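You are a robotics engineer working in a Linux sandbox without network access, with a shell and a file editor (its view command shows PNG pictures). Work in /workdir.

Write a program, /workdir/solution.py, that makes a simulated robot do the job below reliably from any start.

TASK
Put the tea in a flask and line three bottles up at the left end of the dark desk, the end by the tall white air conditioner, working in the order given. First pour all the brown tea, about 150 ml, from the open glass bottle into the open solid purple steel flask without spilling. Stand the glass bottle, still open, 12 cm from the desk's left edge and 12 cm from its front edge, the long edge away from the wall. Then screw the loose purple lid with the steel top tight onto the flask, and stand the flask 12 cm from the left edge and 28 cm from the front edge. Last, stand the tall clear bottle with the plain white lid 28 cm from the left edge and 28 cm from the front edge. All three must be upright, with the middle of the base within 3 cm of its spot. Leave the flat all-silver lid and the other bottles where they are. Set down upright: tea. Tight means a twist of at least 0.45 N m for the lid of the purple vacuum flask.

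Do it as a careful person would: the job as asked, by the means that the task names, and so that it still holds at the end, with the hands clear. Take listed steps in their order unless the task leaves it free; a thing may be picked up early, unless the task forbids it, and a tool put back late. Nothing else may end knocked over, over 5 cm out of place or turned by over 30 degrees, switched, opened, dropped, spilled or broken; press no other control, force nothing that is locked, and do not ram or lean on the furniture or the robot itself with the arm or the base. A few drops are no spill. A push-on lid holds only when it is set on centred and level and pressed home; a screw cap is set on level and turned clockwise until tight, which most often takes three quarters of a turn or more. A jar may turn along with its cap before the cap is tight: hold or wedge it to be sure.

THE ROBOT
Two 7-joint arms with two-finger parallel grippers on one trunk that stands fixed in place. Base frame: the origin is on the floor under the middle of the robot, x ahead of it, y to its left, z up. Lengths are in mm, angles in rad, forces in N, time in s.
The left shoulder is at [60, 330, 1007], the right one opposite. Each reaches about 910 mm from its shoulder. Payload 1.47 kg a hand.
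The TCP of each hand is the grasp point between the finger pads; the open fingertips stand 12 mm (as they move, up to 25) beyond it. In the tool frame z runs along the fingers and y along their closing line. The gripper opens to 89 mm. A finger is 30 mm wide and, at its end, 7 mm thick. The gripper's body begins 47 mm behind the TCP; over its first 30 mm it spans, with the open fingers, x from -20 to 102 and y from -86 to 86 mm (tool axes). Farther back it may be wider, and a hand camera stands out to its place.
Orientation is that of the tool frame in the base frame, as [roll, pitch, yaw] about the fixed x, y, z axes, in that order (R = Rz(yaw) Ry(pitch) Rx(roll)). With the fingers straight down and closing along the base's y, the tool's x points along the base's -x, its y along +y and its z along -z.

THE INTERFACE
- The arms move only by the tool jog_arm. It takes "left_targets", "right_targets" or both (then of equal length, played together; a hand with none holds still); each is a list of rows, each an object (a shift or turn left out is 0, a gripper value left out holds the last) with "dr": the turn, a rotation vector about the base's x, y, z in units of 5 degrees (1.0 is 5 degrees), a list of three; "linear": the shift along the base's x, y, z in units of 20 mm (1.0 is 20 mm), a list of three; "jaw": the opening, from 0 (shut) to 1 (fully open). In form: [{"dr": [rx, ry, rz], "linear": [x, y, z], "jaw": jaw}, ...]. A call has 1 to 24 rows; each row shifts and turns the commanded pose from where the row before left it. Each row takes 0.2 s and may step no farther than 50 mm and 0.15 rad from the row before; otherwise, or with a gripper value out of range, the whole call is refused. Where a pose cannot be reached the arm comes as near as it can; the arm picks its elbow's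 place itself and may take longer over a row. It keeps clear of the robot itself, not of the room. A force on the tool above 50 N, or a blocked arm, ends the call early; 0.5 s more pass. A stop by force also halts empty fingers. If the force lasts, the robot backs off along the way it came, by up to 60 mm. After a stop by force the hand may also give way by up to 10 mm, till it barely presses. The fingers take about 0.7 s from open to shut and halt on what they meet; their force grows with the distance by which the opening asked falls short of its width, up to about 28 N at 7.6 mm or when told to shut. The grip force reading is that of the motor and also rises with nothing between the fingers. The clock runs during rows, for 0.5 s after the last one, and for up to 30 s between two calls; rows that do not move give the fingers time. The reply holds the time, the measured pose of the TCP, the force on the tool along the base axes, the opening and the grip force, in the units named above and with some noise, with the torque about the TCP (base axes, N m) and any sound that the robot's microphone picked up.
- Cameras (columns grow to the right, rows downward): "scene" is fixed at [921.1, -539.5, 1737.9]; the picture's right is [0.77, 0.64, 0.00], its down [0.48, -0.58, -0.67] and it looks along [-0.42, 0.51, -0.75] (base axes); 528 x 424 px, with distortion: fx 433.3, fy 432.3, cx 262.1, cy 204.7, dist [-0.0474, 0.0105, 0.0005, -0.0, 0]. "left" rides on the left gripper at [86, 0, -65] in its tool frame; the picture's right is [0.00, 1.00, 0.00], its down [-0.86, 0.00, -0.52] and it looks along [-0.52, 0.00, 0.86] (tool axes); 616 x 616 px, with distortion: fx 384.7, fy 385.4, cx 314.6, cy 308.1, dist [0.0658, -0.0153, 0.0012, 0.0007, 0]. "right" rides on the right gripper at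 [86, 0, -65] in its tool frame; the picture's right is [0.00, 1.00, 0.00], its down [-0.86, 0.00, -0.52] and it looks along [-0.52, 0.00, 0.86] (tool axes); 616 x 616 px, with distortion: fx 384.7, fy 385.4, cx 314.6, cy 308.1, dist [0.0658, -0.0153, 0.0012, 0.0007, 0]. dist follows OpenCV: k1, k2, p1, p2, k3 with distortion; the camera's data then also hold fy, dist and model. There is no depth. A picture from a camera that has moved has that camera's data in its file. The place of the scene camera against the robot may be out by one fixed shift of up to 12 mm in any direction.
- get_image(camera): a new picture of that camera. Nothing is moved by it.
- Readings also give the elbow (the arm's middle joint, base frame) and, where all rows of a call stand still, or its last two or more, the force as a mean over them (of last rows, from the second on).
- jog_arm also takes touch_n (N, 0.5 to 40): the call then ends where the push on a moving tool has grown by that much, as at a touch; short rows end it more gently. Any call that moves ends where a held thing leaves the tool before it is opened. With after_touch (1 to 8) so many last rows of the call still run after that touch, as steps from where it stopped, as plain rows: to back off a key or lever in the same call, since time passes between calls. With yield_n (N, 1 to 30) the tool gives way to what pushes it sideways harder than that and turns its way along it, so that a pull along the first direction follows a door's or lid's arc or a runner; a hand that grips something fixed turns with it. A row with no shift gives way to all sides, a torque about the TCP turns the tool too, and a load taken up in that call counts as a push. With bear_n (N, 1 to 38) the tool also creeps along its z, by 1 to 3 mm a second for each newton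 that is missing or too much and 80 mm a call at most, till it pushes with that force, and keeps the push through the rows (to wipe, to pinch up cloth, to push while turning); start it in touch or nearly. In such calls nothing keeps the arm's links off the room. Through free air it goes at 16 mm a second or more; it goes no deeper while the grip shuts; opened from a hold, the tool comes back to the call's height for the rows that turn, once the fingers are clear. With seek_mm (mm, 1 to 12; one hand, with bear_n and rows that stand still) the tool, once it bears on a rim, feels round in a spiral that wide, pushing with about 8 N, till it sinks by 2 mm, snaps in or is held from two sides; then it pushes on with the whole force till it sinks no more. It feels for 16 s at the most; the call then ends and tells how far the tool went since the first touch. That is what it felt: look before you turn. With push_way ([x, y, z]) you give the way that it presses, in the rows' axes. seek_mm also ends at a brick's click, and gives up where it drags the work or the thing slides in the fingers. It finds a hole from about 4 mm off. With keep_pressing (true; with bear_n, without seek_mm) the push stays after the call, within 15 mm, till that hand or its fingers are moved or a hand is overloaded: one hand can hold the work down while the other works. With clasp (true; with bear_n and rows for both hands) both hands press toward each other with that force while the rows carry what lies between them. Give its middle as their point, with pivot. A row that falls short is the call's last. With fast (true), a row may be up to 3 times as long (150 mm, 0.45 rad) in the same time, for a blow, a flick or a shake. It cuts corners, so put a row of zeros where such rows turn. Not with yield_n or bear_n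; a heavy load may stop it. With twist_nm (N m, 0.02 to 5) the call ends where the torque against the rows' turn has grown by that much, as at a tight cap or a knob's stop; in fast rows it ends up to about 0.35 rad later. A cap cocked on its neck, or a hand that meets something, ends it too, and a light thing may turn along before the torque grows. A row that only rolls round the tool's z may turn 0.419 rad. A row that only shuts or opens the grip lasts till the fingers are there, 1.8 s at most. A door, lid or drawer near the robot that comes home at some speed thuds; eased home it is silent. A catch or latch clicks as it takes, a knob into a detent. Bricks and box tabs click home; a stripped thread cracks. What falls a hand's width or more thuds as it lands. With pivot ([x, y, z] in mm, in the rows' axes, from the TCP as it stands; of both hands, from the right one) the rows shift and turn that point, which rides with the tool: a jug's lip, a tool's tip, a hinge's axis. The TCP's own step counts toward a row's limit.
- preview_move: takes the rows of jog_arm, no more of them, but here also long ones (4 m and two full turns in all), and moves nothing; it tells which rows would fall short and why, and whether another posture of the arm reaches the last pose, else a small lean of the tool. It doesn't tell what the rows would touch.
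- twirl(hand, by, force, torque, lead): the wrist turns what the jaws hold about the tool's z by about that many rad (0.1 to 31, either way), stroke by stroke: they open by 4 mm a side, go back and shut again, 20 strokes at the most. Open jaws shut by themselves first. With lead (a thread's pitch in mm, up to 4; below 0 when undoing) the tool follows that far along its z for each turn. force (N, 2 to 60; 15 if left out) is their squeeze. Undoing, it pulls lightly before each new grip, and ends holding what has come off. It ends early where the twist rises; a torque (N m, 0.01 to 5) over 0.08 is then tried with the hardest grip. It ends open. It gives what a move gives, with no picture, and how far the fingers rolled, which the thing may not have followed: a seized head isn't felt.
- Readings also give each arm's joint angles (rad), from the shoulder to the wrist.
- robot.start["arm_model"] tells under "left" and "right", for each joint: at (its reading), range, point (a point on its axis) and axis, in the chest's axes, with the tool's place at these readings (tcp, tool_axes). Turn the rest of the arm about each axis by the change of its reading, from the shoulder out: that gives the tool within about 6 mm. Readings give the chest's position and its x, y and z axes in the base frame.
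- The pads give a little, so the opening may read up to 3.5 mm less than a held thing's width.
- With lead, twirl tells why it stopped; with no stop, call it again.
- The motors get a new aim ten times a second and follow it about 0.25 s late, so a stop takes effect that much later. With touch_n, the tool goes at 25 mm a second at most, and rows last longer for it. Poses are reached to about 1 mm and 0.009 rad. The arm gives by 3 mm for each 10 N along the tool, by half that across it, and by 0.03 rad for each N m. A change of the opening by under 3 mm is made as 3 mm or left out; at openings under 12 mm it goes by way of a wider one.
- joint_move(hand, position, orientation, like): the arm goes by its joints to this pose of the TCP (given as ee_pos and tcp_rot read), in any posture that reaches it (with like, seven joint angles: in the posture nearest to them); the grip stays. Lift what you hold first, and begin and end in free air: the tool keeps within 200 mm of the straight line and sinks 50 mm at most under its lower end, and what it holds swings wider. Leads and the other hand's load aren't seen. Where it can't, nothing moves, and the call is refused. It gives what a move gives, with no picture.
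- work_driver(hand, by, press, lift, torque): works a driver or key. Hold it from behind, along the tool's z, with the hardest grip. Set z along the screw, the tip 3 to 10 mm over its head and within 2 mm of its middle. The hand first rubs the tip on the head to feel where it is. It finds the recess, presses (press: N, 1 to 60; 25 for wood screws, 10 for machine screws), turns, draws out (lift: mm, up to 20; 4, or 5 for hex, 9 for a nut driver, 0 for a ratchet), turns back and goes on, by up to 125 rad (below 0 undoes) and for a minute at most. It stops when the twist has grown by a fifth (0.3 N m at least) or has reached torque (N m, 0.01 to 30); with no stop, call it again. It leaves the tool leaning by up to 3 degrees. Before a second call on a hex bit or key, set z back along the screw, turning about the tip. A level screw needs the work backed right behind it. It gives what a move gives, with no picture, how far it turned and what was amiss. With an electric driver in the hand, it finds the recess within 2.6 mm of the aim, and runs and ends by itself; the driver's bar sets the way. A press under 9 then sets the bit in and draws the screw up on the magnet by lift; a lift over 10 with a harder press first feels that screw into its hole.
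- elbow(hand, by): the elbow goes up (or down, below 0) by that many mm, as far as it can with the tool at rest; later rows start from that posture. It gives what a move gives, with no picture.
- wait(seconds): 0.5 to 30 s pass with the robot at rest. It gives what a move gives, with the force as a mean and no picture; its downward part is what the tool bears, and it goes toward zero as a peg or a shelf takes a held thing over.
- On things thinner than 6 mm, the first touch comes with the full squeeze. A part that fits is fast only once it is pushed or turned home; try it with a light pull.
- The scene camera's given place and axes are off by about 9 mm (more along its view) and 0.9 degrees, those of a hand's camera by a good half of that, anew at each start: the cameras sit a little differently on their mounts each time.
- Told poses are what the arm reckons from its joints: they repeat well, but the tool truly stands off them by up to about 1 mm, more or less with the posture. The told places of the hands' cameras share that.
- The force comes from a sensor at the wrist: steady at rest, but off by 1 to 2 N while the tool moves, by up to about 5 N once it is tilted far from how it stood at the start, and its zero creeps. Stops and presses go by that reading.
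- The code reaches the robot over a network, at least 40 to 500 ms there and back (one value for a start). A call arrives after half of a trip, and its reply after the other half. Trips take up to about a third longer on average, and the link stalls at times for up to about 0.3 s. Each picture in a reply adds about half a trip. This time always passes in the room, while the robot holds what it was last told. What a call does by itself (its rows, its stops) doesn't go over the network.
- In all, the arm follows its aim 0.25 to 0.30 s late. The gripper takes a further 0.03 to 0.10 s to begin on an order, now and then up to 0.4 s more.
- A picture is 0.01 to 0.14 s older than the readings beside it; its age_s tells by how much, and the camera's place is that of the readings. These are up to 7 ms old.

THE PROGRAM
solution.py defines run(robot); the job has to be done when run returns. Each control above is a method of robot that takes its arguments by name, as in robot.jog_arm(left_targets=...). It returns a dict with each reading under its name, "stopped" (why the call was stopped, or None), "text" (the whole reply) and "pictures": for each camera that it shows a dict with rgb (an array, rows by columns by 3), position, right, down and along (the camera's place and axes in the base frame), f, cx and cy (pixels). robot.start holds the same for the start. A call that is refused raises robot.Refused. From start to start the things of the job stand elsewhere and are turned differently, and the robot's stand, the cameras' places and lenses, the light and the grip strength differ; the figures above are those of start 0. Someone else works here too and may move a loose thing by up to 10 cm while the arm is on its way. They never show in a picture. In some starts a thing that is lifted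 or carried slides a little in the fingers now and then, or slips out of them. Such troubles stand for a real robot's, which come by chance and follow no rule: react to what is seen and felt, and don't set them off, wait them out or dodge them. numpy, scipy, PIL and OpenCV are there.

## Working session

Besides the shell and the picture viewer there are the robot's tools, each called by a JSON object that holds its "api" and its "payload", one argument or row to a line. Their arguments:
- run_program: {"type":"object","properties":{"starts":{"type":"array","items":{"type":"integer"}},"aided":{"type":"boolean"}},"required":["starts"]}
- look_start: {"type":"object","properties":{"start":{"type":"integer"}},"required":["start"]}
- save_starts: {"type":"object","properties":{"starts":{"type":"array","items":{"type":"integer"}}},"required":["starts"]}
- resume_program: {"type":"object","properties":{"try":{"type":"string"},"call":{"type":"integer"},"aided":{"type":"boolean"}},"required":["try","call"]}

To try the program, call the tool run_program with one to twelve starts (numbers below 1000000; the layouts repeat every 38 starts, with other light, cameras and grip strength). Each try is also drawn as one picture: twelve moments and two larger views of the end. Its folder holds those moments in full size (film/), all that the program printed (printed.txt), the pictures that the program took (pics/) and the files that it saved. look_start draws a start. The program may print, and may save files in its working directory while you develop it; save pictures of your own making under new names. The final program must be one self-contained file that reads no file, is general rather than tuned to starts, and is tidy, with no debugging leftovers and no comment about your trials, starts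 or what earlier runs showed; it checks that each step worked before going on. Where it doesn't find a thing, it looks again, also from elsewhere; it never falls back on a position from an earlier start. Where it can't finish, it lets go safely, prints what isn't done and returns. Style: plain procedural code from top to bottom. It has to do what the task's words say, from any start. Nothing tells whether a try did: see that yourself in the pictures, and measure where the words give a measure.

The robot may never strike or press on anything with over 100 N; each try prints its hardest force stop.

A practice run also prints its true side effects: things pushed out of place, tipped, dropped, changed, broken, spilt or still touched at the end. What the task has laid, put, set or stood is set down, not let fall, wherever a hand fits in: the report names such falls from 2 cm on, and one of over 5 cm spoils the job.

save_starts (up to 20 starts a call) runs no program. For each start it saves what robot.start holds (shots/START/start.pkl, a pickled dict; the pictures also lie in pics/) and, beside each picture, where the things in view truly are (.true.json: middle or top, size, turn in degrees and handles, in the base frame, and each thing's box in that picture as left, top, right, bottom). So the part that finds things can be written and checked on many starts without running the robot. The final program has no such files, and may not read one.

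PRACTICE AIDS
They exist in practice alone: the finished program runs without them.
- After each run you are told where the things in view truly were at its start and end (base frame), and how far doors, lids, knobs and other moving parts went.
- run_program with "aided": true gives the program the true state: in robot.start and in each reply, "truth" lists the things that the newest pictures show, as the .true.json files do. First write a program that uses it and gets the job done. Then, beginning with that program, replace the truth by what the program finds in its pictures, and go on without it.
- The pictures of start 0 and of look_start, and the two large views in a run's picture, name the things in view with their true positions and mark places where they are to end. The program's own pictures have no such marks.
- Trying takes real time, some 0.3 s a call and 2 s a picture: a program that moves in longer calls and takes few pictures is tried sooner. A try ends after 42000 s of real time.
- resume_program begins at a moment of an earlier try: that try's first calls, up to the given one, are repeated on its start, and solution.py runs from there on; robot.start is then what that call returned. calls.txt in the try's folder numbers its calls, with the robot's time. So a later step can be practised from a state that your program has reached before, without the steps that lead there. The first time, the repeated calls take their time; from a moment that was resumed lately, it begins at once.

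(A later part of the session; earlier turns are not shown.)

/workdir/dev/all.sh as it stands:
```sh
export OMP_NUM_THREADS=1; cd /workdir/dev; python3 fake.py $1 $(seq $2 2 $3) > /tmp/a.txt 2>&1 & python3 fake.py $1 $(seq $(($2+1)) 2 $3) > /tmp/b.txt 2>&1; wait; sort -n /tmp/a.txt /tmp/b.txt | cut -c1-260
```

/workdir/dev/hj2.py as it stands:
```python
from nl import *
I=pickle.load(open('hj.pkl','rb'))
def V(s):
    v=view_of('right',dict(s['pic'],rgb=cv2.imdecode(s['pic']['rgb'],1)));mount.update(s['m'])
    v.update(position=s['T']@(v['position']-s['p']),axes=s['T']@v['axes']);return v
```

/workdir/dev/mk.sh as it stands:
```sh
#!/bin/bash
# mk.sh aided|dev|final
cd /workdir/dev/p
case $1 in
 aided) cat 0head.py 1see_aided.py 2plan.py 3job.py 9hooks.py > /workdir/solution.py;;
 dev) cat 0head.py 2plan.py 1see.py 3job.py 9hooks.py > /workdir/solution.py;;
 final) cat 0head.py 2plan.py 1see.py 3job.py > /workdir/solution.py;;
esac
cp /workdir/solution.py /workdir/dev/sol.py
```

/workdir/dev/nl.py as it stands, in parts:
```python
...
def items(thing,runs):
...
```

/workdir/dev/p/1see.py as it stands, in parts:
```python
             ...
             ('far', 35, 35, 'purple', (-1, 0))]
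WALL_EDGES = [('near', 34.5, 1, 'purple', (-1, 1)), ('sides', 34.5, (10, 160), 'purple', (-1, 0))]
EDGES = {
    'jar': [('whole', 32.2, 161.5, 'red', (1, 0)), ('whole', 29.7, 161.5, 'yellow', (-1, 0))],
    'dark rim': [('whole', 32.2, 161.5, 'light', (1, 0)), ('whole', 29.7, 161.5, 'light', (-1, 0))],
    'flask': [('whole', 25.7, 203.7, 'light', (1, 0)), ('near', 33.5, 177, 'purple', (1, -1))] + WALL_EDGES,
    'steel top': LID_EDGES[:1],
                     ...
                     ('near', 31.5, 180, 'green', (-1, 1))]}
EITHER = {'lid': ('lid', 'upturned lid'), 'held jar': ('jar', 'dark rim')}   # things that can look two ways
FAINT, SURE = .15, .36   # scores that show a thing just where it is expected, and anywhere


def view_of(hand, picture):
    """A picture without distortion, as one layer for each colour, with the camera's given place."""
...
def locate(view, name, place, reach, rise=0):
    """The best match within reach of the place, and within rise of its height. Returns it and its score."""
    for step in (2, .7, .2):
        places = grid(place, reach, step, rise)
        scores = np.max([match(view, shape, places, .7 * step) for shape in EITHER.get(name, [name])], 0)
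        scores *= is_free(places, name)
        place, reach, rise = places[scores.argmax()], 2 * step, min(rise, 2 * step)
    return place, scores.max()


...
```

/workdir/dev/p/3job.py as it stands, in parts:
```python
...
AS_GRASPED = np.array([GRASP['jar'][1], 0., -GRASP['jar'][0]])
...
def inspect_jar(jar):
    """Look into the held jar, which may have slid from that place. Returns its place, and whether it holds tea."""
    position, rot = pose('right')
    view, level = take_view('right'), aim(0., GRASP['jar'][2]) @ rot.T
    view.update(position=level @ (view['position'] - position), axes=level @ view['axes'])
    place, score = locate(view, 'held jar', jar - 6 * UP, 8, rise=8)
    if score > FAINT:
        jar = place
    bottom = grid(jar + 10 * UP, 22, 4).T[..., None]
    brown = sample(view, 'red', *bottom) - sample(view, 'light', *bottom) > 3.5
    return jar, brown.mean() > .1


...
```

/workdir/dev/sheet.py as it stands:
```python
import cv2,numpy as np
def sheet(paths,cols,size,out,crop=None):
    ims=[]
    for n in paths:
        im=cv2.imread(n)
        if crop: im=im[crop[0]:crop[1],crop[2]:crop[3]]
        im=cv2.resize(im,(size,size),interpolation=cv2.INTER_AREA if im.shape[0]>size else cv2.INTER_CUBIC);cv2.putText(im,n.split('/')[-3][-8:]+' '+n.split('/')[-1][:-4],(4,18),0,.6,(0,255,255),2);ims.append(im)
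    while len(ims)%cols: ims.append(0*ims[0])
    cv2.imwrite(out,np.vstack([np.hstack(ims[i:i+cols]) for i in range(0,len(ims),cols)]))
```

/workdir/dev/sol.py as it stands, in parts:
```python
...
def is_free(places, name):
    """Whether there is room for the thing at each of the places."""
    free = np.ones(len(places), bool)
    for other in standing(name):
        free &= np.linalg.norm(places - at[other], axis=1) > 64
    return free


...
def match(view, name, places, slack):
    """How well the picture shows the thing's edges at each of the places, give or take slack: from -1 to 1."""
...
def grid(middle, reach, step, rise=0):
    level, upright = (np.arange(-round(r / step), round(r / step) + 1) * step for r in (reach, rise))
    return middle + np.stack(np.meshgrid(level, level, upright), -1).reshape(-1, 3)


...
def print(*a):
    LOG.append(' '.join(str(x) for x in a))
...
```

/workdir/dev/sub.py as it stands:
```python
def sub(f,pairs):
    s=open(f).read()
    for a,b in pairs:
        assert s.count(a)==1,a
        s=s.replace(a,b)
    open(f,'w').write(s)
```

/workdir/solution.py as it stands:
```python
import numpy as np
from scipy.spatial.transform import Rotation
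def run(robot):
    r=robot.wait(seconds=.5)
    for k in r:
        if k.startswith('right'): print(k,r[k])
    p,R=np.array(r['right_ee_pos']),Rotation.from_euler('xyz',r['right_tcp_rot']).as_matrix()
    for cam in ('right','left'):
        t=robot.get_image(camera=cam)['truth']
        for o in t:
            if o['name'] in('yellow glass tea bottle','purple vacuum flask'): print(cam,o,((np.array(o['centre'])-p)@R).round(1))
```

```bash
cd /workdir/dev; cat > hj7.py <<'E'
from hj2 import *
ring=[('far',30.6,142,'light',(1,0)),('far',29.4,142,'light',(-1,0))]
EDGES['a']=EDGES['jar']+ring;EDGES['b']=EDGES['dark rim']+ring;EDGES['c']=[EDGES['dark rim'][0],EDGES['jar'][1]]+ring
R={k:[] for k in ('ab','a','b','c','bc')};t0=time.time()
for s in I:
    v=V(s);places=grid(np.array([9.,0,-112]),5,1,rise=22)
    S={k:match(v,k,places,.7) for k in 'abc'}
    tz=s['t'][2]-(6 if s is [q for q in I if q['name']=='018_start115'][-1] else 0)
    near=np.abs(places[:,2]-(tz-1.5))<5
    for k in R:
        sc=np.max([S[c] for c in k],0);R[k].append((sc[near].max(),sc[~near].max()))
print((time.time()-t0)/len(I))
for k,r in R.items():
    r=np.array(r);d=r[:,0]-r[:,1]
    print(k,'true min %.2f p5 %.2f false max %.2f p95 %.2f margin min %.2f p5 %.2f'%(r[:,0].min(),np.percentile(r[:,0],5),r[:,1].max(),np.percentile(r[:,1],95),d.min(),np.percentile(d,5)),[(I[i]['name'],round(float(I[i]['tilt']),1),r[i].round(2).tolist()) for i in np.argsort(d)[:3]])
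E
python3 hj7.py 2>&1 | grep -v "Warn\|return {"; grep -c "way_of_pouring None" ../runs/*/log.txt | grep -v ":0"; sed -n 117,175p ../runs/018_start115/calls.txt | tr '\n' ';'; python3 - <<'E'
from sheet import *
sheet(['/workdir/runs/018_start115/pics/%s_left.png'%n for n in '147 151 160 174 175 178 187 218'.split()],4,400,'z.png')
E
```

```text
0.12408916741086726
ab true min 0.27 p5 0.35 false max 0.31 p95 0.25 margin min 0.08 p5 0.13 [('017_start101', 1.4, [0.35, 0.27]), ('017_start101', 1.9, [0.4, 0.31]), ('010_start8', 1.2, [0.34, 0.24])]
a true min 0.26 p5 0.28 false max 0.27 p95 0.24 margin min 0.03 p5 0.08 [('010_start8', 1.2, [0.28, 0.24]), ('010_start4', 1.2, [0.29, 0.24]), ('017_start101', 1.4, [0.31, 0.26])]
b true min 0.23 p5 0.32 false max 0.31 p95 0.25 margin min 0.07 p5 0.11 [('010_start2', 0.0, [0.23, 0.16]), ('016_start32', 0.0, [0.26, 0.19]), ('013_start14', 0.0, [0.3, 0.22])]
c true min 0.26 p5 0.29 false max 0.27 p95 0.23 margin min 0.06 p5 0.11 [('010_start4', 1.2, [0.29, 0.23]), ('010_start8', 1.2, [0.3, 0.23]), ('017_start101', 1.4, [0.33, 0.26])]
bc true min 0.29 p5 0.34 false max 0.31 p95 0.25 margin min 0.08 p5 0.14 [('017_start101', 1.4, [0.35, 0.27]), ('017_start101', 0.0, [0.37, 0.27]), ('017_start101', 1.9, [0.4, 0.31])]
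117 219.5 s joint_move;118 221.2 s jog_arm;119 223.9 s joint_move;120 224.8 s jog_arm;121 225.1 s get_image;122 225.5 s get_image;123 229.2 s joint_move;124 230.2 s jog_arm;125 230.4 s get_image;126 233.8 s jog_arm;127 234.0 s get_image;128 237.6 s jog_arm;129 237.7 s get_image;130 241.3 s jog_arm;131 241.5 s get_image;132 244.2 s jog_arm;133 244.4 s get_image;134 248.9 s jog_arm;135 250.2 s wait;136 251.9 s jog_arm;137 253.5 s jog_arm;138 254.8 s wait;139 256.9 s jog_arm;140 258.5 s jog_arm;141 263.1 s jog_arm;142 265.8 s jog_arm;143 267.1 s joint_move;144 268.1 s jog_arm;145 268.2 s get_image;146 268.7 s get_image;147 273.4 s joint_move;148 274.3 s jog_arm;149 274.5 s get_image;150 277.7 s jog_arm;151 277.9 s get_image;152 281.5 s jog_arm;153 281.7 s get_image;154 285.3 s jog_arm;155 285.5 s get_image;156 288.1 s jog_arm;157 288.4 s get_image;158 293.0 s jog_arm;159 294.3 s wait;160 296.1 s jog_arm;161 297.7 s jog_arm;162 299.0 s wait;163 304.8 s jog_arm;164 308.4 s jog_arm;165 312.2 s joint_move;166 313.2 s jog_arm;167 313.4 s get_image;168 316.6 s jog_arm;169 316.8 s get_image;170 320.4 s jog_arm;171 320.6 s get_image;172 324.2 s jog_arm;173 324.4 s get_image;174 327.2 s jog_arm;175 327.4 s get_image;
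```

View /workdir/dev/z.png

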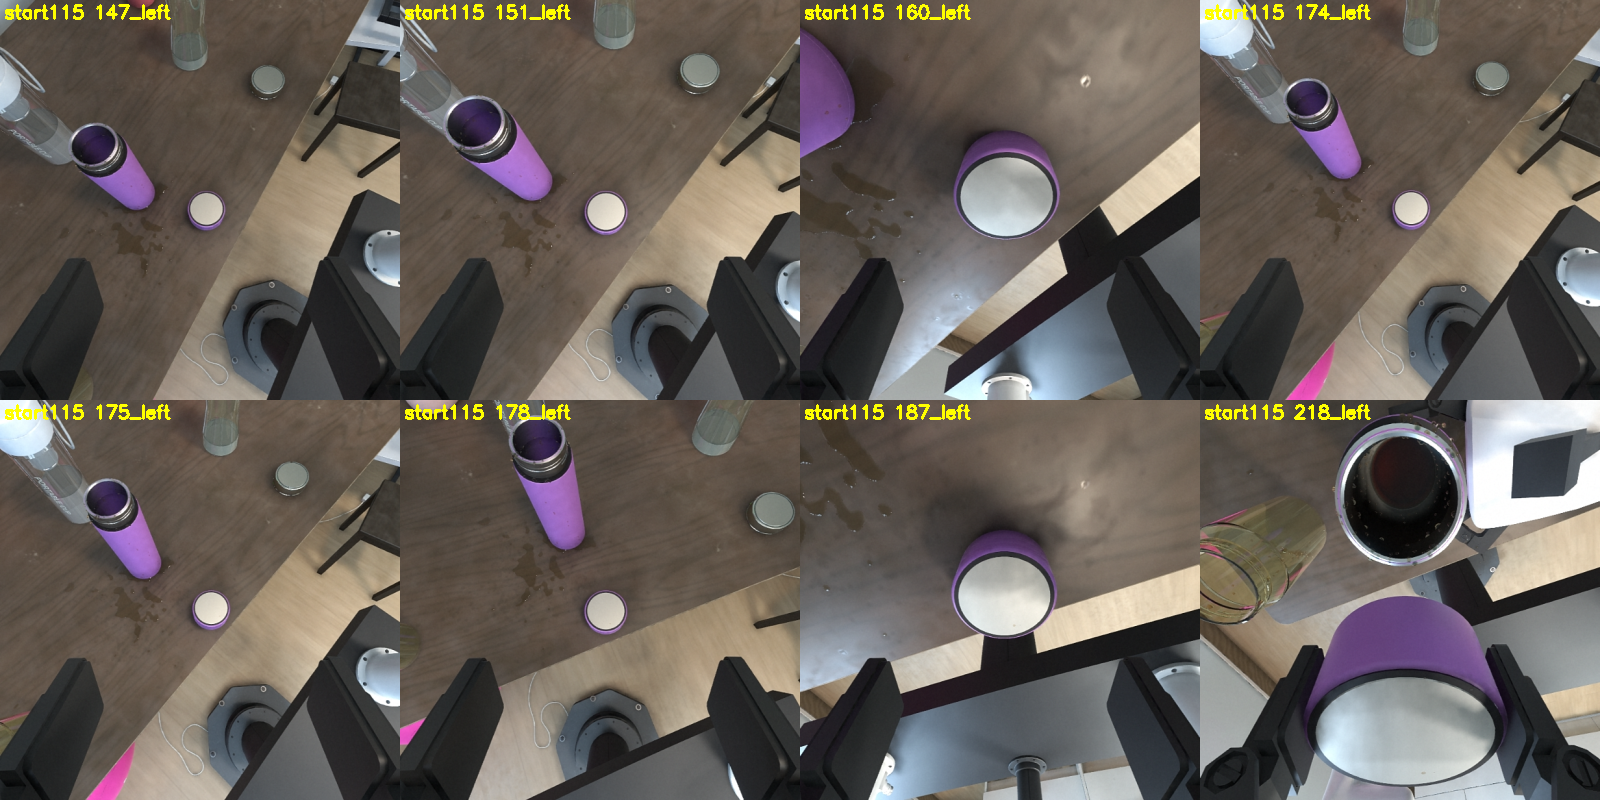

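```bash
cd /workdir/dev; python3 - <<'E'
from sub import sub
sub('p/1see.py',[
("""WALL_EDGES = [""","""NECK_EDGES = [('whole', 32.2, 161.5, 'light', (1, 0)), ('far', 30.6, 142, 'light', (1, 0)),
              ('far', 29.4, 142, 'light', (-1, 0))]
WALL_EDGES = ["""),
("""    'dark rim': [('whole', 32.2, 161.5, 'light', (1, 0)), ('whole', 29.7, 161.5, 'light', (-1, 0))],
""","""    'dark neck': NECK_EDGES + [('whole', 29.7, 161.5, 'light', (-1, 0))],
    'yellow neck': NECK_EDGES + [('whole', 29.7, 161.5, 'yellow', (-1, 0))],
"""),
("""EITHER = {'lid': ('lid', 'upturned lid'), 'held jar': ('jar', 'dark rim')}   # things that can look two ways
FAINT, SURE = .15, .36   # scores that show a thing just where it is expected, and anywhere
""","""FAINT, FAIR, SURE = .15, .25, .36   # scores that show a thing just where it is expected, near there, and anywhere
"""),
("""    for step in (2, .7, .2):
        places = grid(place, reach, step, rise)
        scores = np.max([match(view, shape, places, .7 * step) for shape in EITHER.get(name, [name])], 0)
        scores *= is_free(places, name)
""","""    shapes = ['lid', 'upturned lid'] if name == 'lid' else [name]
    for step in (2, .7, .2):
        places = grid(place, reach, step, rise)
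        scores = np.max([match(view, shape, places, .7 * step) for shape in shapes], 0) * is_free(places, name)
""")])
sub('p/3job.py',[
("""    place, score = locate(view, 'held jar', jar - 6 * UP, 8, rise=8)
    if score > FAINT:
        jar = place
""","""    places = grid(AS_GRASPED - 17 * UP, 6, 1, rise=23)
    scores = np.maximum(match(view, 'dark neck', places, .7), match(view, 'yellow neck', places, .7))
    best = (scores - np.linalg.norm(places - jar, axis=1) / 500).argmax()   # in doubt, it has not slid
    if scores[best] > FAIR:
        jar = places[best]
""")])
E
cat > hj8.py <<'E'
from hj2 import *
exec(open('/workdir/dev/p/3job.py').read())
E_=[];last=None
for s in I:
    if s['name']!=last: jar=AS_GRASPED;last=s['name'];print('\n'+last,end=' ')
    mount.update(s['m']);R=(aim(0.,.4).T@s['T']).T
    pose=lambda h:(s['p'],R)
    take_view=lambda h:view_of('right',dict(s['pic'],rgb=cv2.imdecode(s['pic']['rgb'],1)))
    jar,tea=inspect_jar(jar);E_.append(jar-s['t']);print('%d,%d,%d%s'%(*(jar-s['t']).round(),'T' if tea else ''),end=' ')
print(np.min(E_,0),np.max(E_,0))
E
python3 hj8.py 2>&1 | grep -v "Warn\|return {"
```

```text
010_start1 2,1,-1T 1,-1,-1 2,0,-3 2,0,-2 1,1,-2 2,1,-3 2,0,-1 
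010_start10 1,-1,0T 1,0,-2 1,-1,-2 0,-1,-1 0,0,-2 -1,0,-2 0,-1,-1 
010_start2 5,1,-1T 6,0,-2 6,0,-3 6,0,-2 6,1,-2 6,2,-2 6,0,-1 
010_start4 -2,0,-1T -2,1,-3 -2,2,-2 -2,2,-2 -2,2,-3 -2,2,-2 -1,1,-1 
010_start5 2,2,-1T 3,0,-3T 3,0,-3 3,0,-3 2,0,-3 3,1,-4 2,2,-2 
010_start6 0,-3,-2T 0,-3,-2 0,-2,-2 0,-2,-2 0,-2,-2 -1,-2,-2 1,-2,-3 
010_start7 2,-1,0T 1,-2,-1 2,-2,-1 1,-1,-1 1,-1,-1 3,-2,-2 2,-1,1 
010_start8 1,1,0T 1,1,-1T 2,0,-2T 2,0,-1 0,0,-1 2,-1,-2 2,0,-1 
012_start16 0,-2,-2T 0,-2,-2 
012_start20 1,-1,-2T 0,-1,-2 
012_start23 0,-2,-2T 1,-1,-3 
013_start14 1,1,-2T 3,1,-3 
013_start24 2,0,-3T 2,-1,-4 
013_start25 0,1,-3T 0,1,-3 
013_start26 -1,-1,0T 0,-1,-1 
013_start27 0,-1,-1T -1,-1,0 
013_start28 3,2,-4T 3,2,-3 
013_start29 2,1,-4T 1,1,-3 
013_start30 -2,2,-2T -1,3,-2 
016_start31 1,2,-2T 0,2,-3T 0,1,-3 1,0,-3 2,1,-3 1,0,-3 1,0,-3 1,0,-4 0,1,-2 
016_start32 2,-1,-2T 2,-1,-2T 2,-2,-3 2,-1,-3 2,-1,-3 2,-2,-3 2,-3,-3 1,-1,-3 1,-1,-2 
016_start33 1,1,-2T 1,0,-2T 2,0,-1 1,0,-2 -1,0,-1 1,1,-1 0,-1,-1 2,-1,-2 1,1,-2 
016_start34 -2,-1,-3T -1,-1,-3T -1,0,-2 -1,0,-3 -1,-1,-2 -1,0,-3 0,-1,-3 -2,-1,-3 -1,-1,-3 
016_start35 0,0,-1T -1,0,-1T -1,0,-2 0,0,-2 -1,0,-1 1,0,-2 -1,0,-2 0,-1,-2 0,0,-1 
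016_start36 0,2,-4T 0,2,-3T 0,0,-2 0,0,-3 0,0,-3 0,1,-2 1,0,-3 0,0,-3 0,1,-2 
016_start37 -1,1,-2T 0,2,-2T 0,0,-1 -1,0,-2 -1,0,-1 0,-1,-1 0,-1,-2 -1,-1,-1 -1,1,-2 
016_start7 0,-1,-2T 0,-1,-3T 0,-2,-4 0,-2,-4 -2,-2,-3 0,-2,-5 -1,-2,-3 -1,-2,-4 0,-1,-3 
019_start115 0,-3,-1T 1,-3,-2T -1,-2,-3 1,-2,-3 1,-2,-3 0,-2,-3 0,-1,-3 1,-1,-3 2,-2,-3 
017_start100 -2,-1,1T -2,-1,1T -2,-1,1 -2,-1,1 -2,-1,1 -4,-1,2 -2,-1,1 -2,-1,1 -2,-1,1 
017_start101 -2,0,-3T -2,1,-3T -2,1,-3 -2,1,-3 -2,0,-3 -2,0,-3 -2,0,-3 -2,0,-3 -2,1,-3 
017_start102 0,-1,-2T 0,-1,-2T 0,-1,-2 2,-1,-3 0,-1,-2 2,-1,-3 2,-1,-3 2,-1,-3 2,-1,-3 
017_start103 0,-1,-3T -2,-1,-2T -2,-1,-2 -2,-1,-2 -2,-1,-2 0,-1,-3 0,-1,-3 -2,-1,-2 -2,-1,-2 
017_start104 0,1,-3T 0,1,-4T 0,1,-3 0,1,-3 0,1,-3 0,1,-3 0,1,-3 0,1,-3 0,1,-4 
017_start105 -2,2,-2T -2,2,-2T -2,2,-1 0,1,-3 -2,2,-1 -2,2,-1 -2,2,-1 -2,2,-1 0,2,-2 
018_start114 -2,0,-3T -2,0,-3T -2,0,-3 -2,0,-3 -2,0,-3 -2,0,-3 -2,0,-3 -2,0,-3 -2,0,-3 
018_start115 0,-1,-3T 0,-1,-3T 0,-1,-3 0,-1,-3 0,-1,-3 0,-1,-3 0,-1,-3 0,-1,-3 0,-1,-9 
018_start116 0,-2,-2T 0,-2,-2T 0,-2,-2 0,-2,-2 0,-1,-1 0,-1,-1 0,-2,-2 0,-2,-2 0,-2,-2 
018_start117 2,0,-5T 2,0,-5T 2,0,-5 2,0,-5 2,0,-5 2,0,-5 2,0,-5 0,0,-4 2,0,-5 
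018_start118 -2,0,-2T -2,0,-2T -2,0,-2 -2,0,-2 -2,0,-2 -2,0,-2 -2,0,-2 -2,0,-2 -2,0,-2 
018_start119 -4,-2,-1T -2,-2,-1T -2,-2,-1 -2,-2,-2 -2,-2,-1 -2,-2,-1 -2,-2,-1 -2,-2,-1 -2,-2,-1 
018_start120 0,-1,-4T 0,-1,-4T 0,-1,-4 0,-1,-4 0,-1,-4 0,-1,-4 0,-1,-4 0,-1,-4 2,-1,-5 
018_start123 0,1,-2T 0,1,-2T 0,0,-2 0,0,-2 0,0,-2 0,0,-2 0,0,-2 0,0,-2 0,1,-2 [-3.5  -2.73 -9.  ] [6.41 2.74 2.  ]
```

```bash
cd /workdir/dev; bash mk.sh dev; timeout 250 bash all.sh s 0 2; timeout 250 bash all.sh m 3 5; bash mk.sh final; cd ..; awk 'length>120' solution.py; grep -n "EITHER\|held jar\|dark rim" solution.py; cp solution.py dev/final_v2.py; python3 -c "import ast;ast.parse(open('solution.py').read())"
```

```text
0 ok 23s fails 0 [('slip', 'clear bottle')] {}
1 ok 23s fails 0 [('slip', 'flask')] {}
2 ok 24s fails 0 [('slip', 'clear bottle')] {}
3 ok 30s fails 0 [('moved', np.str_('clear bottle'), [23.0, -66.0])] {}
4 ok 32s fails 0 [('moved', np.str_('lid'), [25.0, -71.0])] {}
5 ok 25s fails 0 [('moved', np.str_('lid'), [-26.0, -57.0])] {}
716:    """Look into the held jar, which may have slid from that place. Returns its place, and whether it holds tea."""
743:    """Tip the held jar over the flask, by stages, while both are seen in place. Returns whether it ran dry."""
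```

{"api": "run_program", "payload": {
  "starts": [153,121,122,124,125,126,127,128,129,130],
  "aided": false
}}

```text
start 153: the program ran to its end; ended at 541 s after 209 calls; force stops 0; side effects: none; picture: runs/022_start153/film.png
truly, at the start (base frame, mm): yellow glass tea bottle middle [637.0, -258.0, 956.0], turned 108.0 degrees; purple vacuum flask middle [610.0, -146.0, 977.0], turned -148.0 degrees; desk top [746.0, -400.0, 875.0], turned -90.0 degrees; clear bottle with the white lid middle [800.0, -150.0, 976.0], turned -90.0 degrees
truly, at the end (base frame, mm): yellow glass tea bottle middle [510.0, 181.0, 956.0], turned 135.0 degrees; purple vacuum flask middle [670.0, 180.0, 977.0], turned -96.0 degrees; desk top [746.0, -400.0, 875.0], turned -90.0 degrees; clear bottle with the white lid middle [671.0, 21.0, 976.0], turned -70.0 degrees; lid of the green water bottle middle [690.0, -489.0, 1077.0], turned -82.0 degrees; yellow straw cap middle [565.0, -849.0, 1099.0], turned -156.0 degrees; lid of the yellow glass tea bottle middle [500.0, -500.0, 886.0], turned -90.0 degrees
truly, parts that move: catch button of the pink jug slides from 0 (shut) to 3 (open) mm: -0 at the start, -0 to -0 on the way, -0 at the end; stiff handle of the pink jug turns from -30 (shut) to 90 (open) degrees: -30.9 at the start, -30.9 to -30.9 on the way, -30.9 at the end; flip cover of the pink jug turns from 0 (shut) to 125 (open) degrees: 0.2 at the start, 0.2 to 0.2 on the way, 0.2 at the end; stiff carrying ring of the black bottle turns from -14 (shut) to 90 (open) degrees: -14.5 at the start, -14.5 to -14.5 on the way, -14.5 at the end

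start 121: the program ran to its end; ended at 193 s after 100 calls; force stops 0; side effects: purple flask tipped; tea glass tipped; spilled 148 ml or g; tea glass was dropped, not set down; something was spilt; picture: runs/022_start121/film.png
truly, at the start (base frame, mm): yellow glass tea bottle middle [610.0, -288.0, 956.0], turned -27.0 degrees; purple vacuum flask middle [547.0, -128.0, 977.0], turned 30.0 degrees; desk top [696.0, -350.0, 875.0], turned -90.0 degrees; clear bottle with the white lid middle [750.0, -100.0, 976.0], turned -90.0 degrees; lid of the purple vacuum flask middle [420.0, -130.0, 893.0], turned -90.0 degrees
truly, at the end (base frame, mm): yellow glass tea bottle middle [529.0, -114.0, 913.0], turned 64.0 degrees; purple vacuum flask middle [821.0, 101.0, 909.0], turned 30.0 degrees; desk top [696.0, -350.0, 875.0], turned -90.0 degrees; clear bottle with the white lid middle [753.0, -101.0, 976.0], turned -91.0 degrees; yellow straw cap middle [515.0, -799.0, 1099.0], turned -156.0 degrees; lid of the green water bottle middle [640.0, -439.0, 1077.0], turned -82.0 degrees; lid of the lamb bottle middle [511.0, -801.0, 994.0], turned -156.0 degrees; lid of the yellow glass tea bottle middle [450.0, -450.0, 886.0], turned -90.0 degrees; lid of the lilac water bottle middle [704.0, -633.0, 1077.0], turned -168.0 degrees
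truly, parts that move: catch button of the pink jug slides from 0 (shut) to 3 (open) mm: -0 at the start, -0 to -0 on the way, -0 at the end
Not done: stand the glass bottle, close the flask, stand the flask, stand the clear bottle, check the three spots. Reason: the jar is not to be seen standing on the desk.

start 122: the program ran to its end; ended at 510 s after 210 calls; force stops 0; side effects: none; picture: runs/022_start122/film.png
truly, at the start (base frame, mm): yellow glass tea bottle middle [552.0, -197.0, 956.0], turned 57.0 degrees; purple vacuum flask middle [519.0, -81.0, 977.0], turned -73.0 degrees; desk top [646.0, -300.0, 875.0], turned -90.0 degrees; clear bottle with the white lid middle [700.0, -50.0, 976.0], turned -90.0 degrees; lid of the purple vacuum flask middle [370.0, -80.0, 893.0], turned -90.0 degrees
truly, at the end (base frame, mm): yellow glass tea bottle middle [413.0, 280.0, 956.0], turned 94.0 degrees; purple vacuum flask middle [571.0, 278.0, 977.0], turned -24.0 degrees; desk top [646.0, -300.0, 875.0], turned -90.0 degrees; clear bottle with the white lid middle [571.0, 118.0, 976.0], turned -70.0 degrees; yellow straw cap middle [465.0, -749.0, 1099.0], turned -156.0 degrees; lid of the lamb bottle middle [461.0, -751.0, 994.0], turned -156.0 degrees; lid of the green water bottle middle [590.0, -389.0, 1077.0], turned -82.0 degrees; lid of the lilac water bottle middle [654.0, -582.0, 1077.0], turned -168.0 degrees; lid of the purple vacuum flask middle [571.0, 278.0, 1077.0], turned -60.0 degrees; wrist strap of the lilac bottle middle [619.0, -590.0, 1013.0]; strap of the lamb bottle middle [411.0, -773.0, 982.0]; lamb bottle middle [465.0, -749.0, 963.0], turned -156.0 degrees; lid of the yellow glass tea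 bottle middle [400.0, -400.0, 886.0], turned -90.0 degrees; green water bottle middle [589.0, -384.0, 981.0], turned -82.0 degrees
truly, parts that move: catch button of the pink jug slides from 0 (shut) to 3 (open) mm: -0 at the start, -0 to -0 on the way, -0 at the end; stiff handle of the pink jug turns from -30 (shut) to 90 (open) degrees: -30.9 at the start, -30.9 to -30.9 on the way, -30.9 at the end; flip cover of the pink jug turns from 0 (shut) to 125 (open) degrees: 0.2 at the start, 0.2 to 0.2 on the way, 0.2 at the end; stiff carrying ring of the black bottle turns from -14 (shut) to 90 (open) degrees: -14.5 at the start, -14.5 to -14.5 on the way, -14.5 at the end

start 124: the program ran to its end; ended at 389 s after 171 calls; force stops 0; side effects: none; picture: runs/022_start124/film.png
truly, at the start (base frame, mm): yellow glass tea bottle middle [594.0, -334.0, 956.0], turned -89.0 degrees; purple vacuum flask middle [535.0, -130.0, 977.0], turned 16.0 degrees; desk top [696.0, -350.0, 875.0], turned -90.0 degrees; clear bottle with the white lid middle [750.0, -100.0, 976.0], turned -90.0 degrees; lid of the purple vacuum flask middle [420.0, -130.0, 893.0], turned -90.0 degrees
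truly, at the end (base frame, mm): yellow glass tea bottle middle [462.0, 231.0, 956.0], turned -46.0 degrees; purple vacuum flask middle [471.0, -40.0, 977.0], turned 31.0 degrees; desk top [696.0, -350.0, 875.0], turned -90.0 degrees; clear bottle with the white lid middle [750.0, -100.0, 976.0], turned -90.0 degrees; yellow straw cap middle [515.0, -799.0, 1099.0], turned -156.0 degrees; lid of the green water bottle middle [640.0, -439.0, 1077.0], turned -82.0 degrees; lid of the lamb bottle middle [511.0, -801.0, 994.0], turned -156.0 degrees; lid of the yellow glass tea bottle middle [450.0, -450.0, 886.0], turned -90.0 degrees; lid of the lilac water bottle middle [704.0, -633.0, 1077.0], turned -168.0 degrees
truly, parts that move: catch button of the pink jug slides from 0 (shut) to 3 (open) mm: -0 at the start, -0 to -0 on the way, -0 at the end; stiff handle of the pink jug turns from -30 (shut) to 90 (open) degrees: -30.9 at the start, -30.9 to -30.9 on the way, -30.9 at the end; stiff carrying ring of the black bottle turns from -14 (shut) to 90 (open) degrees: -14.5 at the start, -14.5 to -14.5 on the way, -14.5 at the end; flip cover of the pink jug turns from 0 (shut) to 125 (open) degrees: 0.2 at the start, 0.2 to 0.2 on the way, 0.2 at the end
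Not done: close the flask, stand the flask, stand the clear bottle, check the three spots. Reason: the lid is stuck askew.

start 125: the program ran to its end; ended at 563 s after 209 calls; force stops 0; side effects: none; picture: runs/022_start125/film.png
truly, at the start (base frame, mm): yellow glass tea bottle middle [575.0, -321.0, 956.0], turned 89.0 degrees; purple vacuum flask middle [552.0, -132.0, 977.0], turned -3.0 degrees; desk top [696.0, -350.0, 875.0], turned -90.0 degrees; clear bottle with the white lid middle [750.0, -100.0, 976.0], turned -90.0 degrees; lid of the purple vacuum flask middle [420.0, -130.0, 893.0], turned -90.0 degrees
truly, at the end (base frame, mm): yellow glass tea bottle middle [461.0, 230.0, 956.0], turned 131.0 degrees; purple vacuum flask middle [619.0, 226.0, 977.0], turned 49.0 degrees; desk top [696.0, -350.0, 875.0], turned -90.0 degrees; clear bottle with the white lid middle [620.0, 68.0, 976.0], turned -63.0 degrees; yellow straw cap middle [515.0, -799.0, 1099.0], turned -156.0 degrees; lid of the green water bottle middle [640.0, -439.0, 1077.0], turned -82.0 degrees; lid of the lamb bottle middle [511.0, -801.0, 994.0], turned -156.0 degrees; wrist strap of the green bottle middle [645.0, -475.0, 1013.0]; lid of the yellow glass tea bottle middle [450.0, -450.0, 886.0], turned -90.0 degrees; lid of the lilac water bottle middle [704.0, -633.0, 1077.0], turned -168.0 degrees
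truly, parts that move: catch button of the pink jug slides from 0 (shut) to 3 (open) mm: -0 at the start, -0 to -0 on the way, -0 at the end; stiff handle of the pink jug turns from -30 (shut) to 90 (open) degrees: -30.9 at the start, -30.9 to -30.9 on the way, -30.9 at the end; flip cover of the pink jug turns from 0 (shut) to 125 (open) degrees: 0.2 at the start, 0.2 to 0.2 on the way, 0.2 at the end; stiff carrying ring of the black bottle turns from -14 (shut) to 90 (open) degrees: -14.5 at the start, -14.5 to -14.5 on the way, -14.5 at the end

start 126: the program ran to its end; ended at 548 s after 209 calls; force stops 0; side effects: none; picture: runs/022_start126/film.png
truly, at the start (base frame, mm): yellow glass tea bottle middle [589.0, -230.0, 956.0], turned 155.0 degrees; purple vacuum flask middle [574.0, -83.0, 977.0], turned -120.0 degrees; desk top [696.0, -350.0, 875.0], turned -90.0 degrees; clear bottle with the white lid middle [750.0, -100.0, 976.0], turned -90.0 degrees; lid of the purple vacuum flask middle [420.0, -130.0, 893.0], turned -90.0 degrees
truly, at the end (base frame, mm): yellow glass tea bottle middle [463.0, 232.0, 956.0], turned -180.0 degrees; purple vacuum flask middle [622.0, 228.0, 977.0], turned -69.0 degrees; desk top [696.0, -350.0, 875.0], turned -90.0 degrees; clear bottle with the white lid middle [623.0, 72.0, 976.0], turned -74.0 degrees; lid of the green water bottle middle [640.0, -439.0, 1077.0], turned -82.0 degrees; lid of the lamb bottle middle [511.0, -801.0, 994.0], turned -156.0 degrees; lid of the yellow glass tea bottle middle [450.0, -450.0, 886.0], turned -90.0 degrees
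truly, parts that move: catch button of the pink jug slides from 0 (shut) to 3 (open) mm: -0 at the start, -0 to -0 on the way, -0 at the end; stiff handle of the pink jug turns from -30 (shut) to 90 (open) degrees: -30.9 at the start, -30.9 to -30.9 on the way, -30.9 at the end; stiff carrying ring of the black bottle turns from -14 (shut) to 90 (open) degrees: -14.5 at the start, -14.5 to -14.5 on the way, -14.5 at the end; flip cover of the pink jug turns from 0 (shut) to 125 (open) degrees: 0.2 at the start, 0.2 to 0.2 on the way, 0.2 at the end

start 127: the program ran to its end; ended at 485 s after 209 calls; force stops 0; side effects: none; picture: runs/022_start127/film.png
truly, at the start (base frame, mm): yellow glass tea bottle middle [630.0, -234.0, 956.0], turned -21.0 degrees; purple vacuum flask middle [581.0, -83.0, 977.0], turned 17.0 degrees; desk top [746.0, -350.0, 875.0], turned -90.0 degrees; clear bottle with the white lid middle [800.0, -100.0, 976.0], turned -90.0 degrees
truly, at the end (base frame, mm): yellow glass tea bottle middle [515.0, 230.0, 956.0], turned 46.0 degrees; purple vacuum flask middle [675.0, 230.0, 977.0], turned 66.0 degrees; desk top [746.0, -350.0, 875.0], turned -90.0 degrees; clear bottle with the white lid middle [673.0, 67.0, 976.0], turned -71.0 degrees
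truly, parts that move: catch button of the pink jug slides from 0 (shut) to 3 (open) mm: -0 at the start, -0 to -0 on the way, -0 at the end; stiff handle of the pink jug turns from -30 (shut) to 90 (open) degrees: -30.9 at the start, -30.9 to -30.9 on the way, -30.9 at the end; stiff carrying ring of the black bottle turns from -14 (shut) to 90 (open) degrees: -14.5 at the start, -14.5 to -14.5 on the way, -14.5 at the end; flip cover of the pink jug turns from 0 (shut) to 125 (open) degrees: 0.2 at the start, 0.2 to 0.2 on the way, 0.2 at the end

start 128: the program ran to its end; ended at 504 s after 210 calls; force stops 0; side effects: none; picture: runs/022_start128/film.png
truly, at the start (base frame, mm): yellow glass tea bottle middle [587.0, -269.0, 956.0], turned -21.0 degrees; purple vacuum flask middle [557.0, -60.0, 977.0], turned 26.0 degrees; desk top [696.0, -300.0, 875.0], turned -90.0 degrees; clear bottle with the white lid middle [750.0, -50.0, 976.0], turned -90.0 degrees; lid of the purple vacuum flask middle [420.0, -80.0, 893.0], turned -90.0 degrees
truly, at the end (base frame, mm): yellow glass tea bottle middle [463.0, 282.0, 956.0], turned 28.0 degrees; purple vacuum flask middle [623.0, 279.0, 977.0], turned 78.0 degrees; desk top [696.0, -300.0, 875.0], turned -90.0 degrees; clear bottle with the white lid middle [620.0, 118.0, 976.0], turned -69.0 degrees; yellow straw cap middle [515.0, -749.0, 1099.0], turned -156.0 degrees; lid of the lamb bottle middle [511.0, -751.0, 994.0], turned -156.0 degrees; lid of the green water bottle middle [640.0, -389.0, 1077.0], turned -82.0 degrees; strap of the lamb bottle middle [461.0, -773.0, 982.0]; lid of the lilac water bottle middle [704.0, -583.0, 1077.0], turned -168.0 degrees;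 lid of the purple vacuum flask middle [623.0, 279.0, 1077.0], turned -49.0 degrees; wrist strap of the lilac bottle middle [668.0, -590.0, 1013.0]; lid of the yellow glass tea bottle middle [450.0, -400.0, 886.0], turned -90.0 degrees
truly, parts that move: stiff carrying ring of the black bottle turns from -14 (shut) to 90 (open) degrees: -14.5 at the start, -14.5 to -14.5 on the way, -14.5 at the end; stiff handle of the pink jug turns from -30 (shut) to 90 (open) degrees: -30.9 at the start, -30.9 to -30.9 on the way, -30.9 at the end; catch button of the pink jug slides from 0 (shut) to 3 (open) mm: -0 at the start, -0 to -0 on the way, -0 at the end; flip cover of the pink jug turns from 0 (shut) to 125 (open) degrees: 0.2 at the start, 0.2 to 0.2 on the way, 0.2 at the end

start 129: the program ran to its end; ended at 486 s after 209 calls; force stops 0; side effects: none; picture: runs/022_start129/film.png
truly, at the start (base frame, mm): yellow glass tea bottle middle [590.0, -320.0, 956.0], turned -90.0 degrees; purple vacuum flask middle [556.0, -169.0, 977.0], turned -31.0 degrees; clear bottle with the white lid middle [750.0, -150.0, 976.0], turned -90.0 degrees; lid of the purple vacuum flask middle [420.0, -180.0, 893.0], turned -90.0 degrees
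truly, at the end (base frame, mm): yellow glass tea bottle middle [464.0, 180.0, 956.0], turned -63.0 degrees; purple vacuum flask middle [623.0, 181.0, 977.0], turned 19.0 degrees; desk top [696.0, -400.0, 875.0], turned -90.0 degrees; clear bottle with the white lid middle [622.0, 19.0, 976.0], turned -73.0 degrees; lid of the green water bottle middle [640.0, -489.0, 1077.0], turned -82.0 degrees; wrist strap of the green bottle middle [645.0, -525.0, 1013.0]; lid of the yellow glass tea bottle middle [450.0, -500.0, 886.0], turned -90.0 degrees
truly, parts that move: catch button of the pink jug slides from 0 (shut) to 3 (open) mm: -0 at the start, -0 to -0 on the way, -0 at the end; stiff carrying ring of the black bottle turns from -14 (shut) to 90 (open) degrees: -14.5 at the start, -14.5 to -14.5 on the way, -14.5 at the end; stiff handle of the pink jug turns from -30 (shut) to 90 (open) degrees: -30.9 at the start, -30.9 to -30.9 on the way, -30.9 at the end; flip cover of the pink jug turns from 0 (shut) to 125 (open) degrees: 0.2 at the start, 0.2 to 0.2 on the way, 0.2 at the end

start 130: the program ran to its end; ended at 509 s after 210 calls; force stops 0; side effects: none; picture: runs/022_start130/film.png
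truly, at the start (base frame, mm): yellow glass tea bottle middle [598.0, -259.0, 956.0], turned -166.0 degrees; purple vacuum flask middle [534.0, -71.0, 977.0], turned 133.0 degrees; desk top [696.0, -300.0, 875.0], turned -90.0 degrees; clear bottle with the white lid middle [750.0, -50.0, 976.0], turned -90.0 degrees; lid of the purple vacuum flask middle [420.0, -80.0, 893.0], turned -90.0 degrees
truly, at the end (base frame, mm): yellow glass tea bottle middle [463.0, 277.0, 956.0], turned -121.0 degrees; purple vacuum flask middle [622.0, 277.0, 977.0], turned -178.0 degrees; desk top [696.0, -300.0, 875.0], turned -90.0 degrees; clear bottle with the white lid middle [620.0, 117.0, 976.0], turned -79.0 degrees; lid of the green water bottle middle [640.0, -389.0, 1077.0], turned -82.0 degrees; lid of the purple vacuum flask middle [622.0, 277.0, 1077.0], turned -64.0 degrees; lid of the yellow glass tea bottle middle [450.0, -400.0, 886.0], turned -90.0 degrees
truly, parts that move: catch button of the pink jug slides from 0 (shut) to 3 (open) mm: -0 at the start, -0 to -0 on the way, -0 at the end; stiff handle of the pink jug turns from -30 (shut) to 90 (open) degrees: -30.9 at the start, -30.9 to -30.9 on the way, -30.9 at the end; stiff carrying ring of the black bottle turns from -14 (shut) to 90 (open) degrees: -14.5 at the start, -14.5 to -14.5 on the way, -14.5 at the end; flip cover of the pink jug turns from 0 (shut) to 125 (open) degrees: 0.2 at the start, 0.2 to 0.2 on the way, 0.2 at the end
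```

View /workdir/runs/022_start121/film.png

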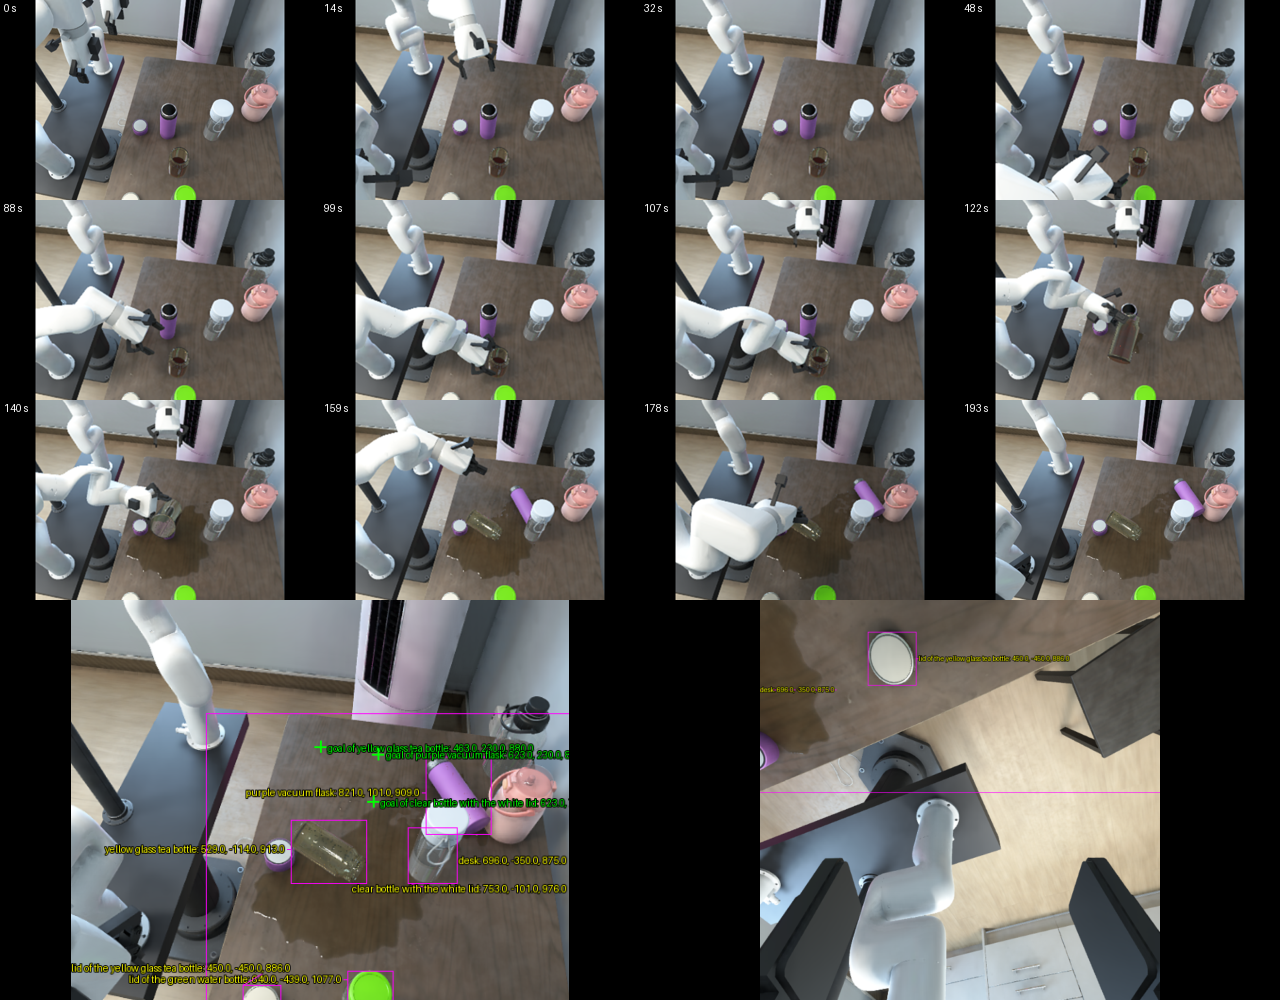

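View /workdir/runs/022_start124/film.png

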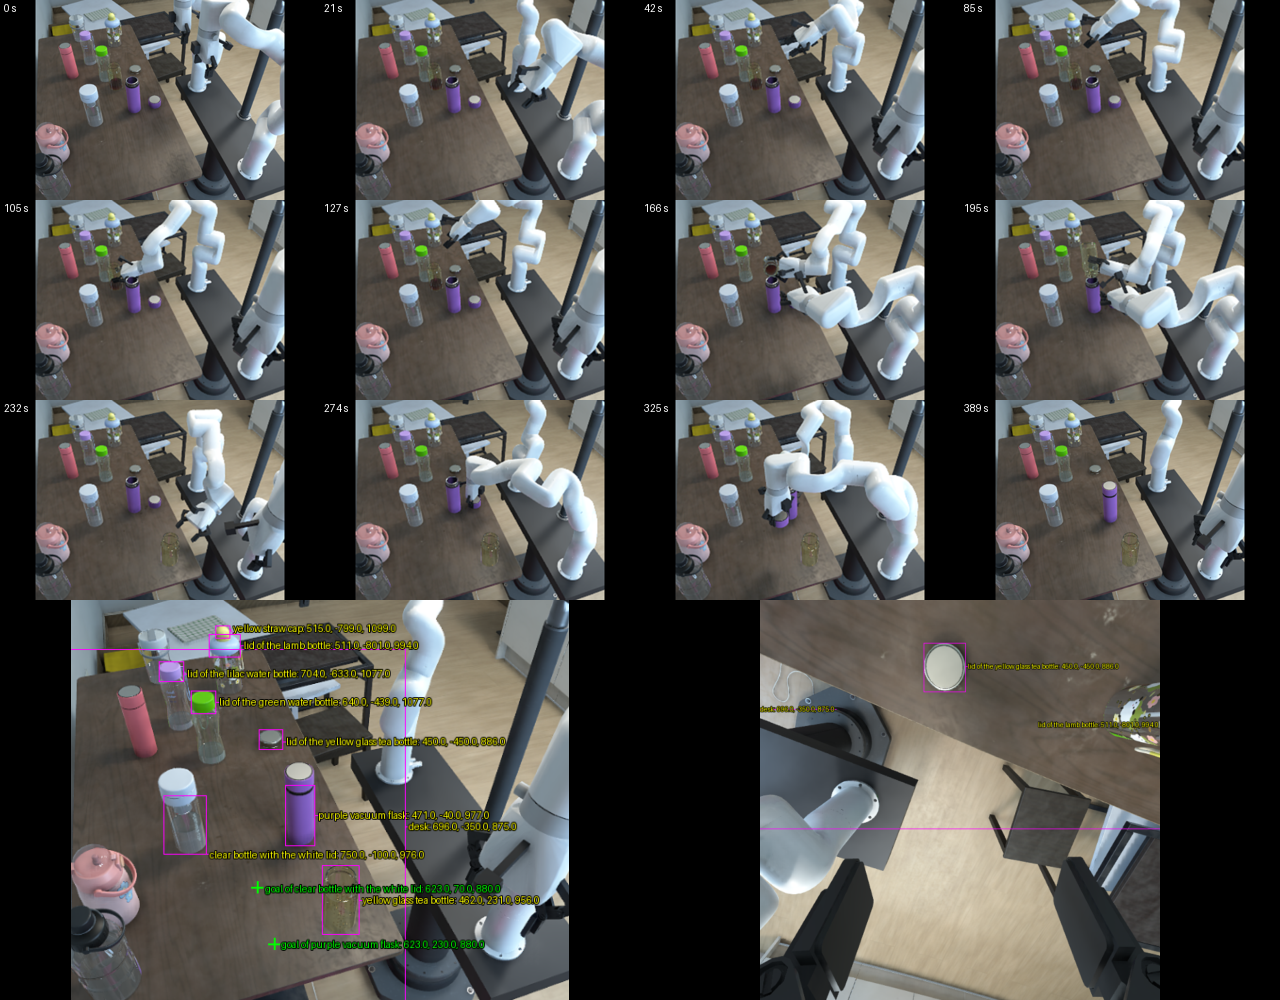

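```bash
cd /workdir; sed -n 66,100p runs/022_start121/calls.txt | tr '\n' ';'; echo; ls runs/022_start121/pics | grep png | tail -14 | tr '\n' ' '; echo; echo; sed -n 105,171p runs/022_start124/calls.txt | tr '\n' ';'; echo;  ls runs/022_start124/pics | grep png | tail -22 | tr '\n' ' '
```

```text
66 127.4 s get_image;67 127.8 s get_image;68 129.8 s jog_arm;69 131.0 s wait;70 131.1 s get_image;71 131.4 s get_image;72 134.7 s jog_arm;73 135.8 s wait;74 135.9 s get_image;75 136.3 s get_image;76 139.5 s jog_arm;77 141.7 s wait;78 146.5 s jog_arm;79 146.7 s get_image;80 149.9 s joint_move;81 150.8 s jog_arm;82 157.0 s jog_arm;83 158.6 s jog_arm;84 160.1 s jog_arm;85 164.5 s jog_arm;86 164.7 s get_image;87 168.8 s joint_move;88 169.6 s jog_arm;89 169.8 s get_image;90 177.0 s joint_move;91 177.8 s jog_arm;92 178.0 s get_image;93 183.3 s joint_move;94 184.2 s jog_arm;95 184.3 s get_image;96 187.6 s joint_move;97 188.5 s jog_arm;98 188.6 s get_image;99 192.4 s joint_move;100 193.3 s jog_arm;
075_right.png 076_left.png 079_right.png 080_left.png 084_right.png 085_left.png 088_right.png 089_left.png 094_right.png 103_right.png 107_right.png 111_right.png 114_right.png 118_right.png 

105 226.6 s jog_arm;106 227.9 s jog_arm;107 232.5 s jog_arm;108 235.2 s jog_arm;109 235.5 s get_image;110 239.5 s joint_move;111 241.4 s jog_arm;112 244.2 s joint_move;113 245.2 s jog_arm;114 245.5 s get_image;115 246.1 s get_image;116 249.9 s joint_move;117 250.9 s jog_arm;118 251.2 s get_image;119 254.6 s jog_arm;120 254.8 s get_image;121 258.6 s jog_arm;122 258.8 s get_image;123 262.5 s jog_arm;124 262.8 s get_image;125 265.6 s jog_arm;126 265.9 s get_image;127 270.5 s jog_arm;128 271.9 s wait;129 273.9 s jog_arm;130 275.6 s jog_arm;131 277.0 s wait;132 283.0 s jog_arm;133 285.8 s jog_arm;134 291.1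 s joint_move;135 292.2 s jog_arm;136 292.4 s get_image;137 295.8 s jog_arm;138 296.1 s get_image;139 299.8 s jog_arm;140 300.3 s get_image;141 304.1 s jog_arm;142 304.4 s get_image;143 307.2 s jog_arm;144 307.4 s get_image;145 312.0 s jog_arm;146 313.4 s wait;147 315.4 s jog_arm;148 317.0 s jog_arm;149 318.4 s wait;150 324.5 s jog_arm;151 328.4 s jog_arm;152 332.0 s jog_arm;153 332.3 s get_image;154 334.4 s jog_arm;155 338.2 s jog_arm;156 356.4 s jog_arm;157 358.0 s jog_arm;158 359.1 s jog_arm;159 361.1 s jog_arm;160 362.6 s jog_arm;161 364.2 s jog_arm;162 365.6 s jog_arm;163 371.2 s jog_arm;164 372.9 s jog_arm;165 374.2 s jog_arm;166 378.8 s jog_arm;167 381.6 s jog_arm;168 384.1 s joint_move;169 385.1 s jog_arm;170 387.8 s joint_move;171 388.9 s jog_arm;
103_left.png 106_right.png 107_left.png 111_right.png 112_left.png 115_right.png 116_left.png 121_right.png 134_right.png 140_left.png 141_left.png 144_left.png 146_left.png 149_left.png 151_left.png 153_left.png 165_right.png 167_right.png 169_right.png 171_right.png 174_right.png 184_left.png 
```

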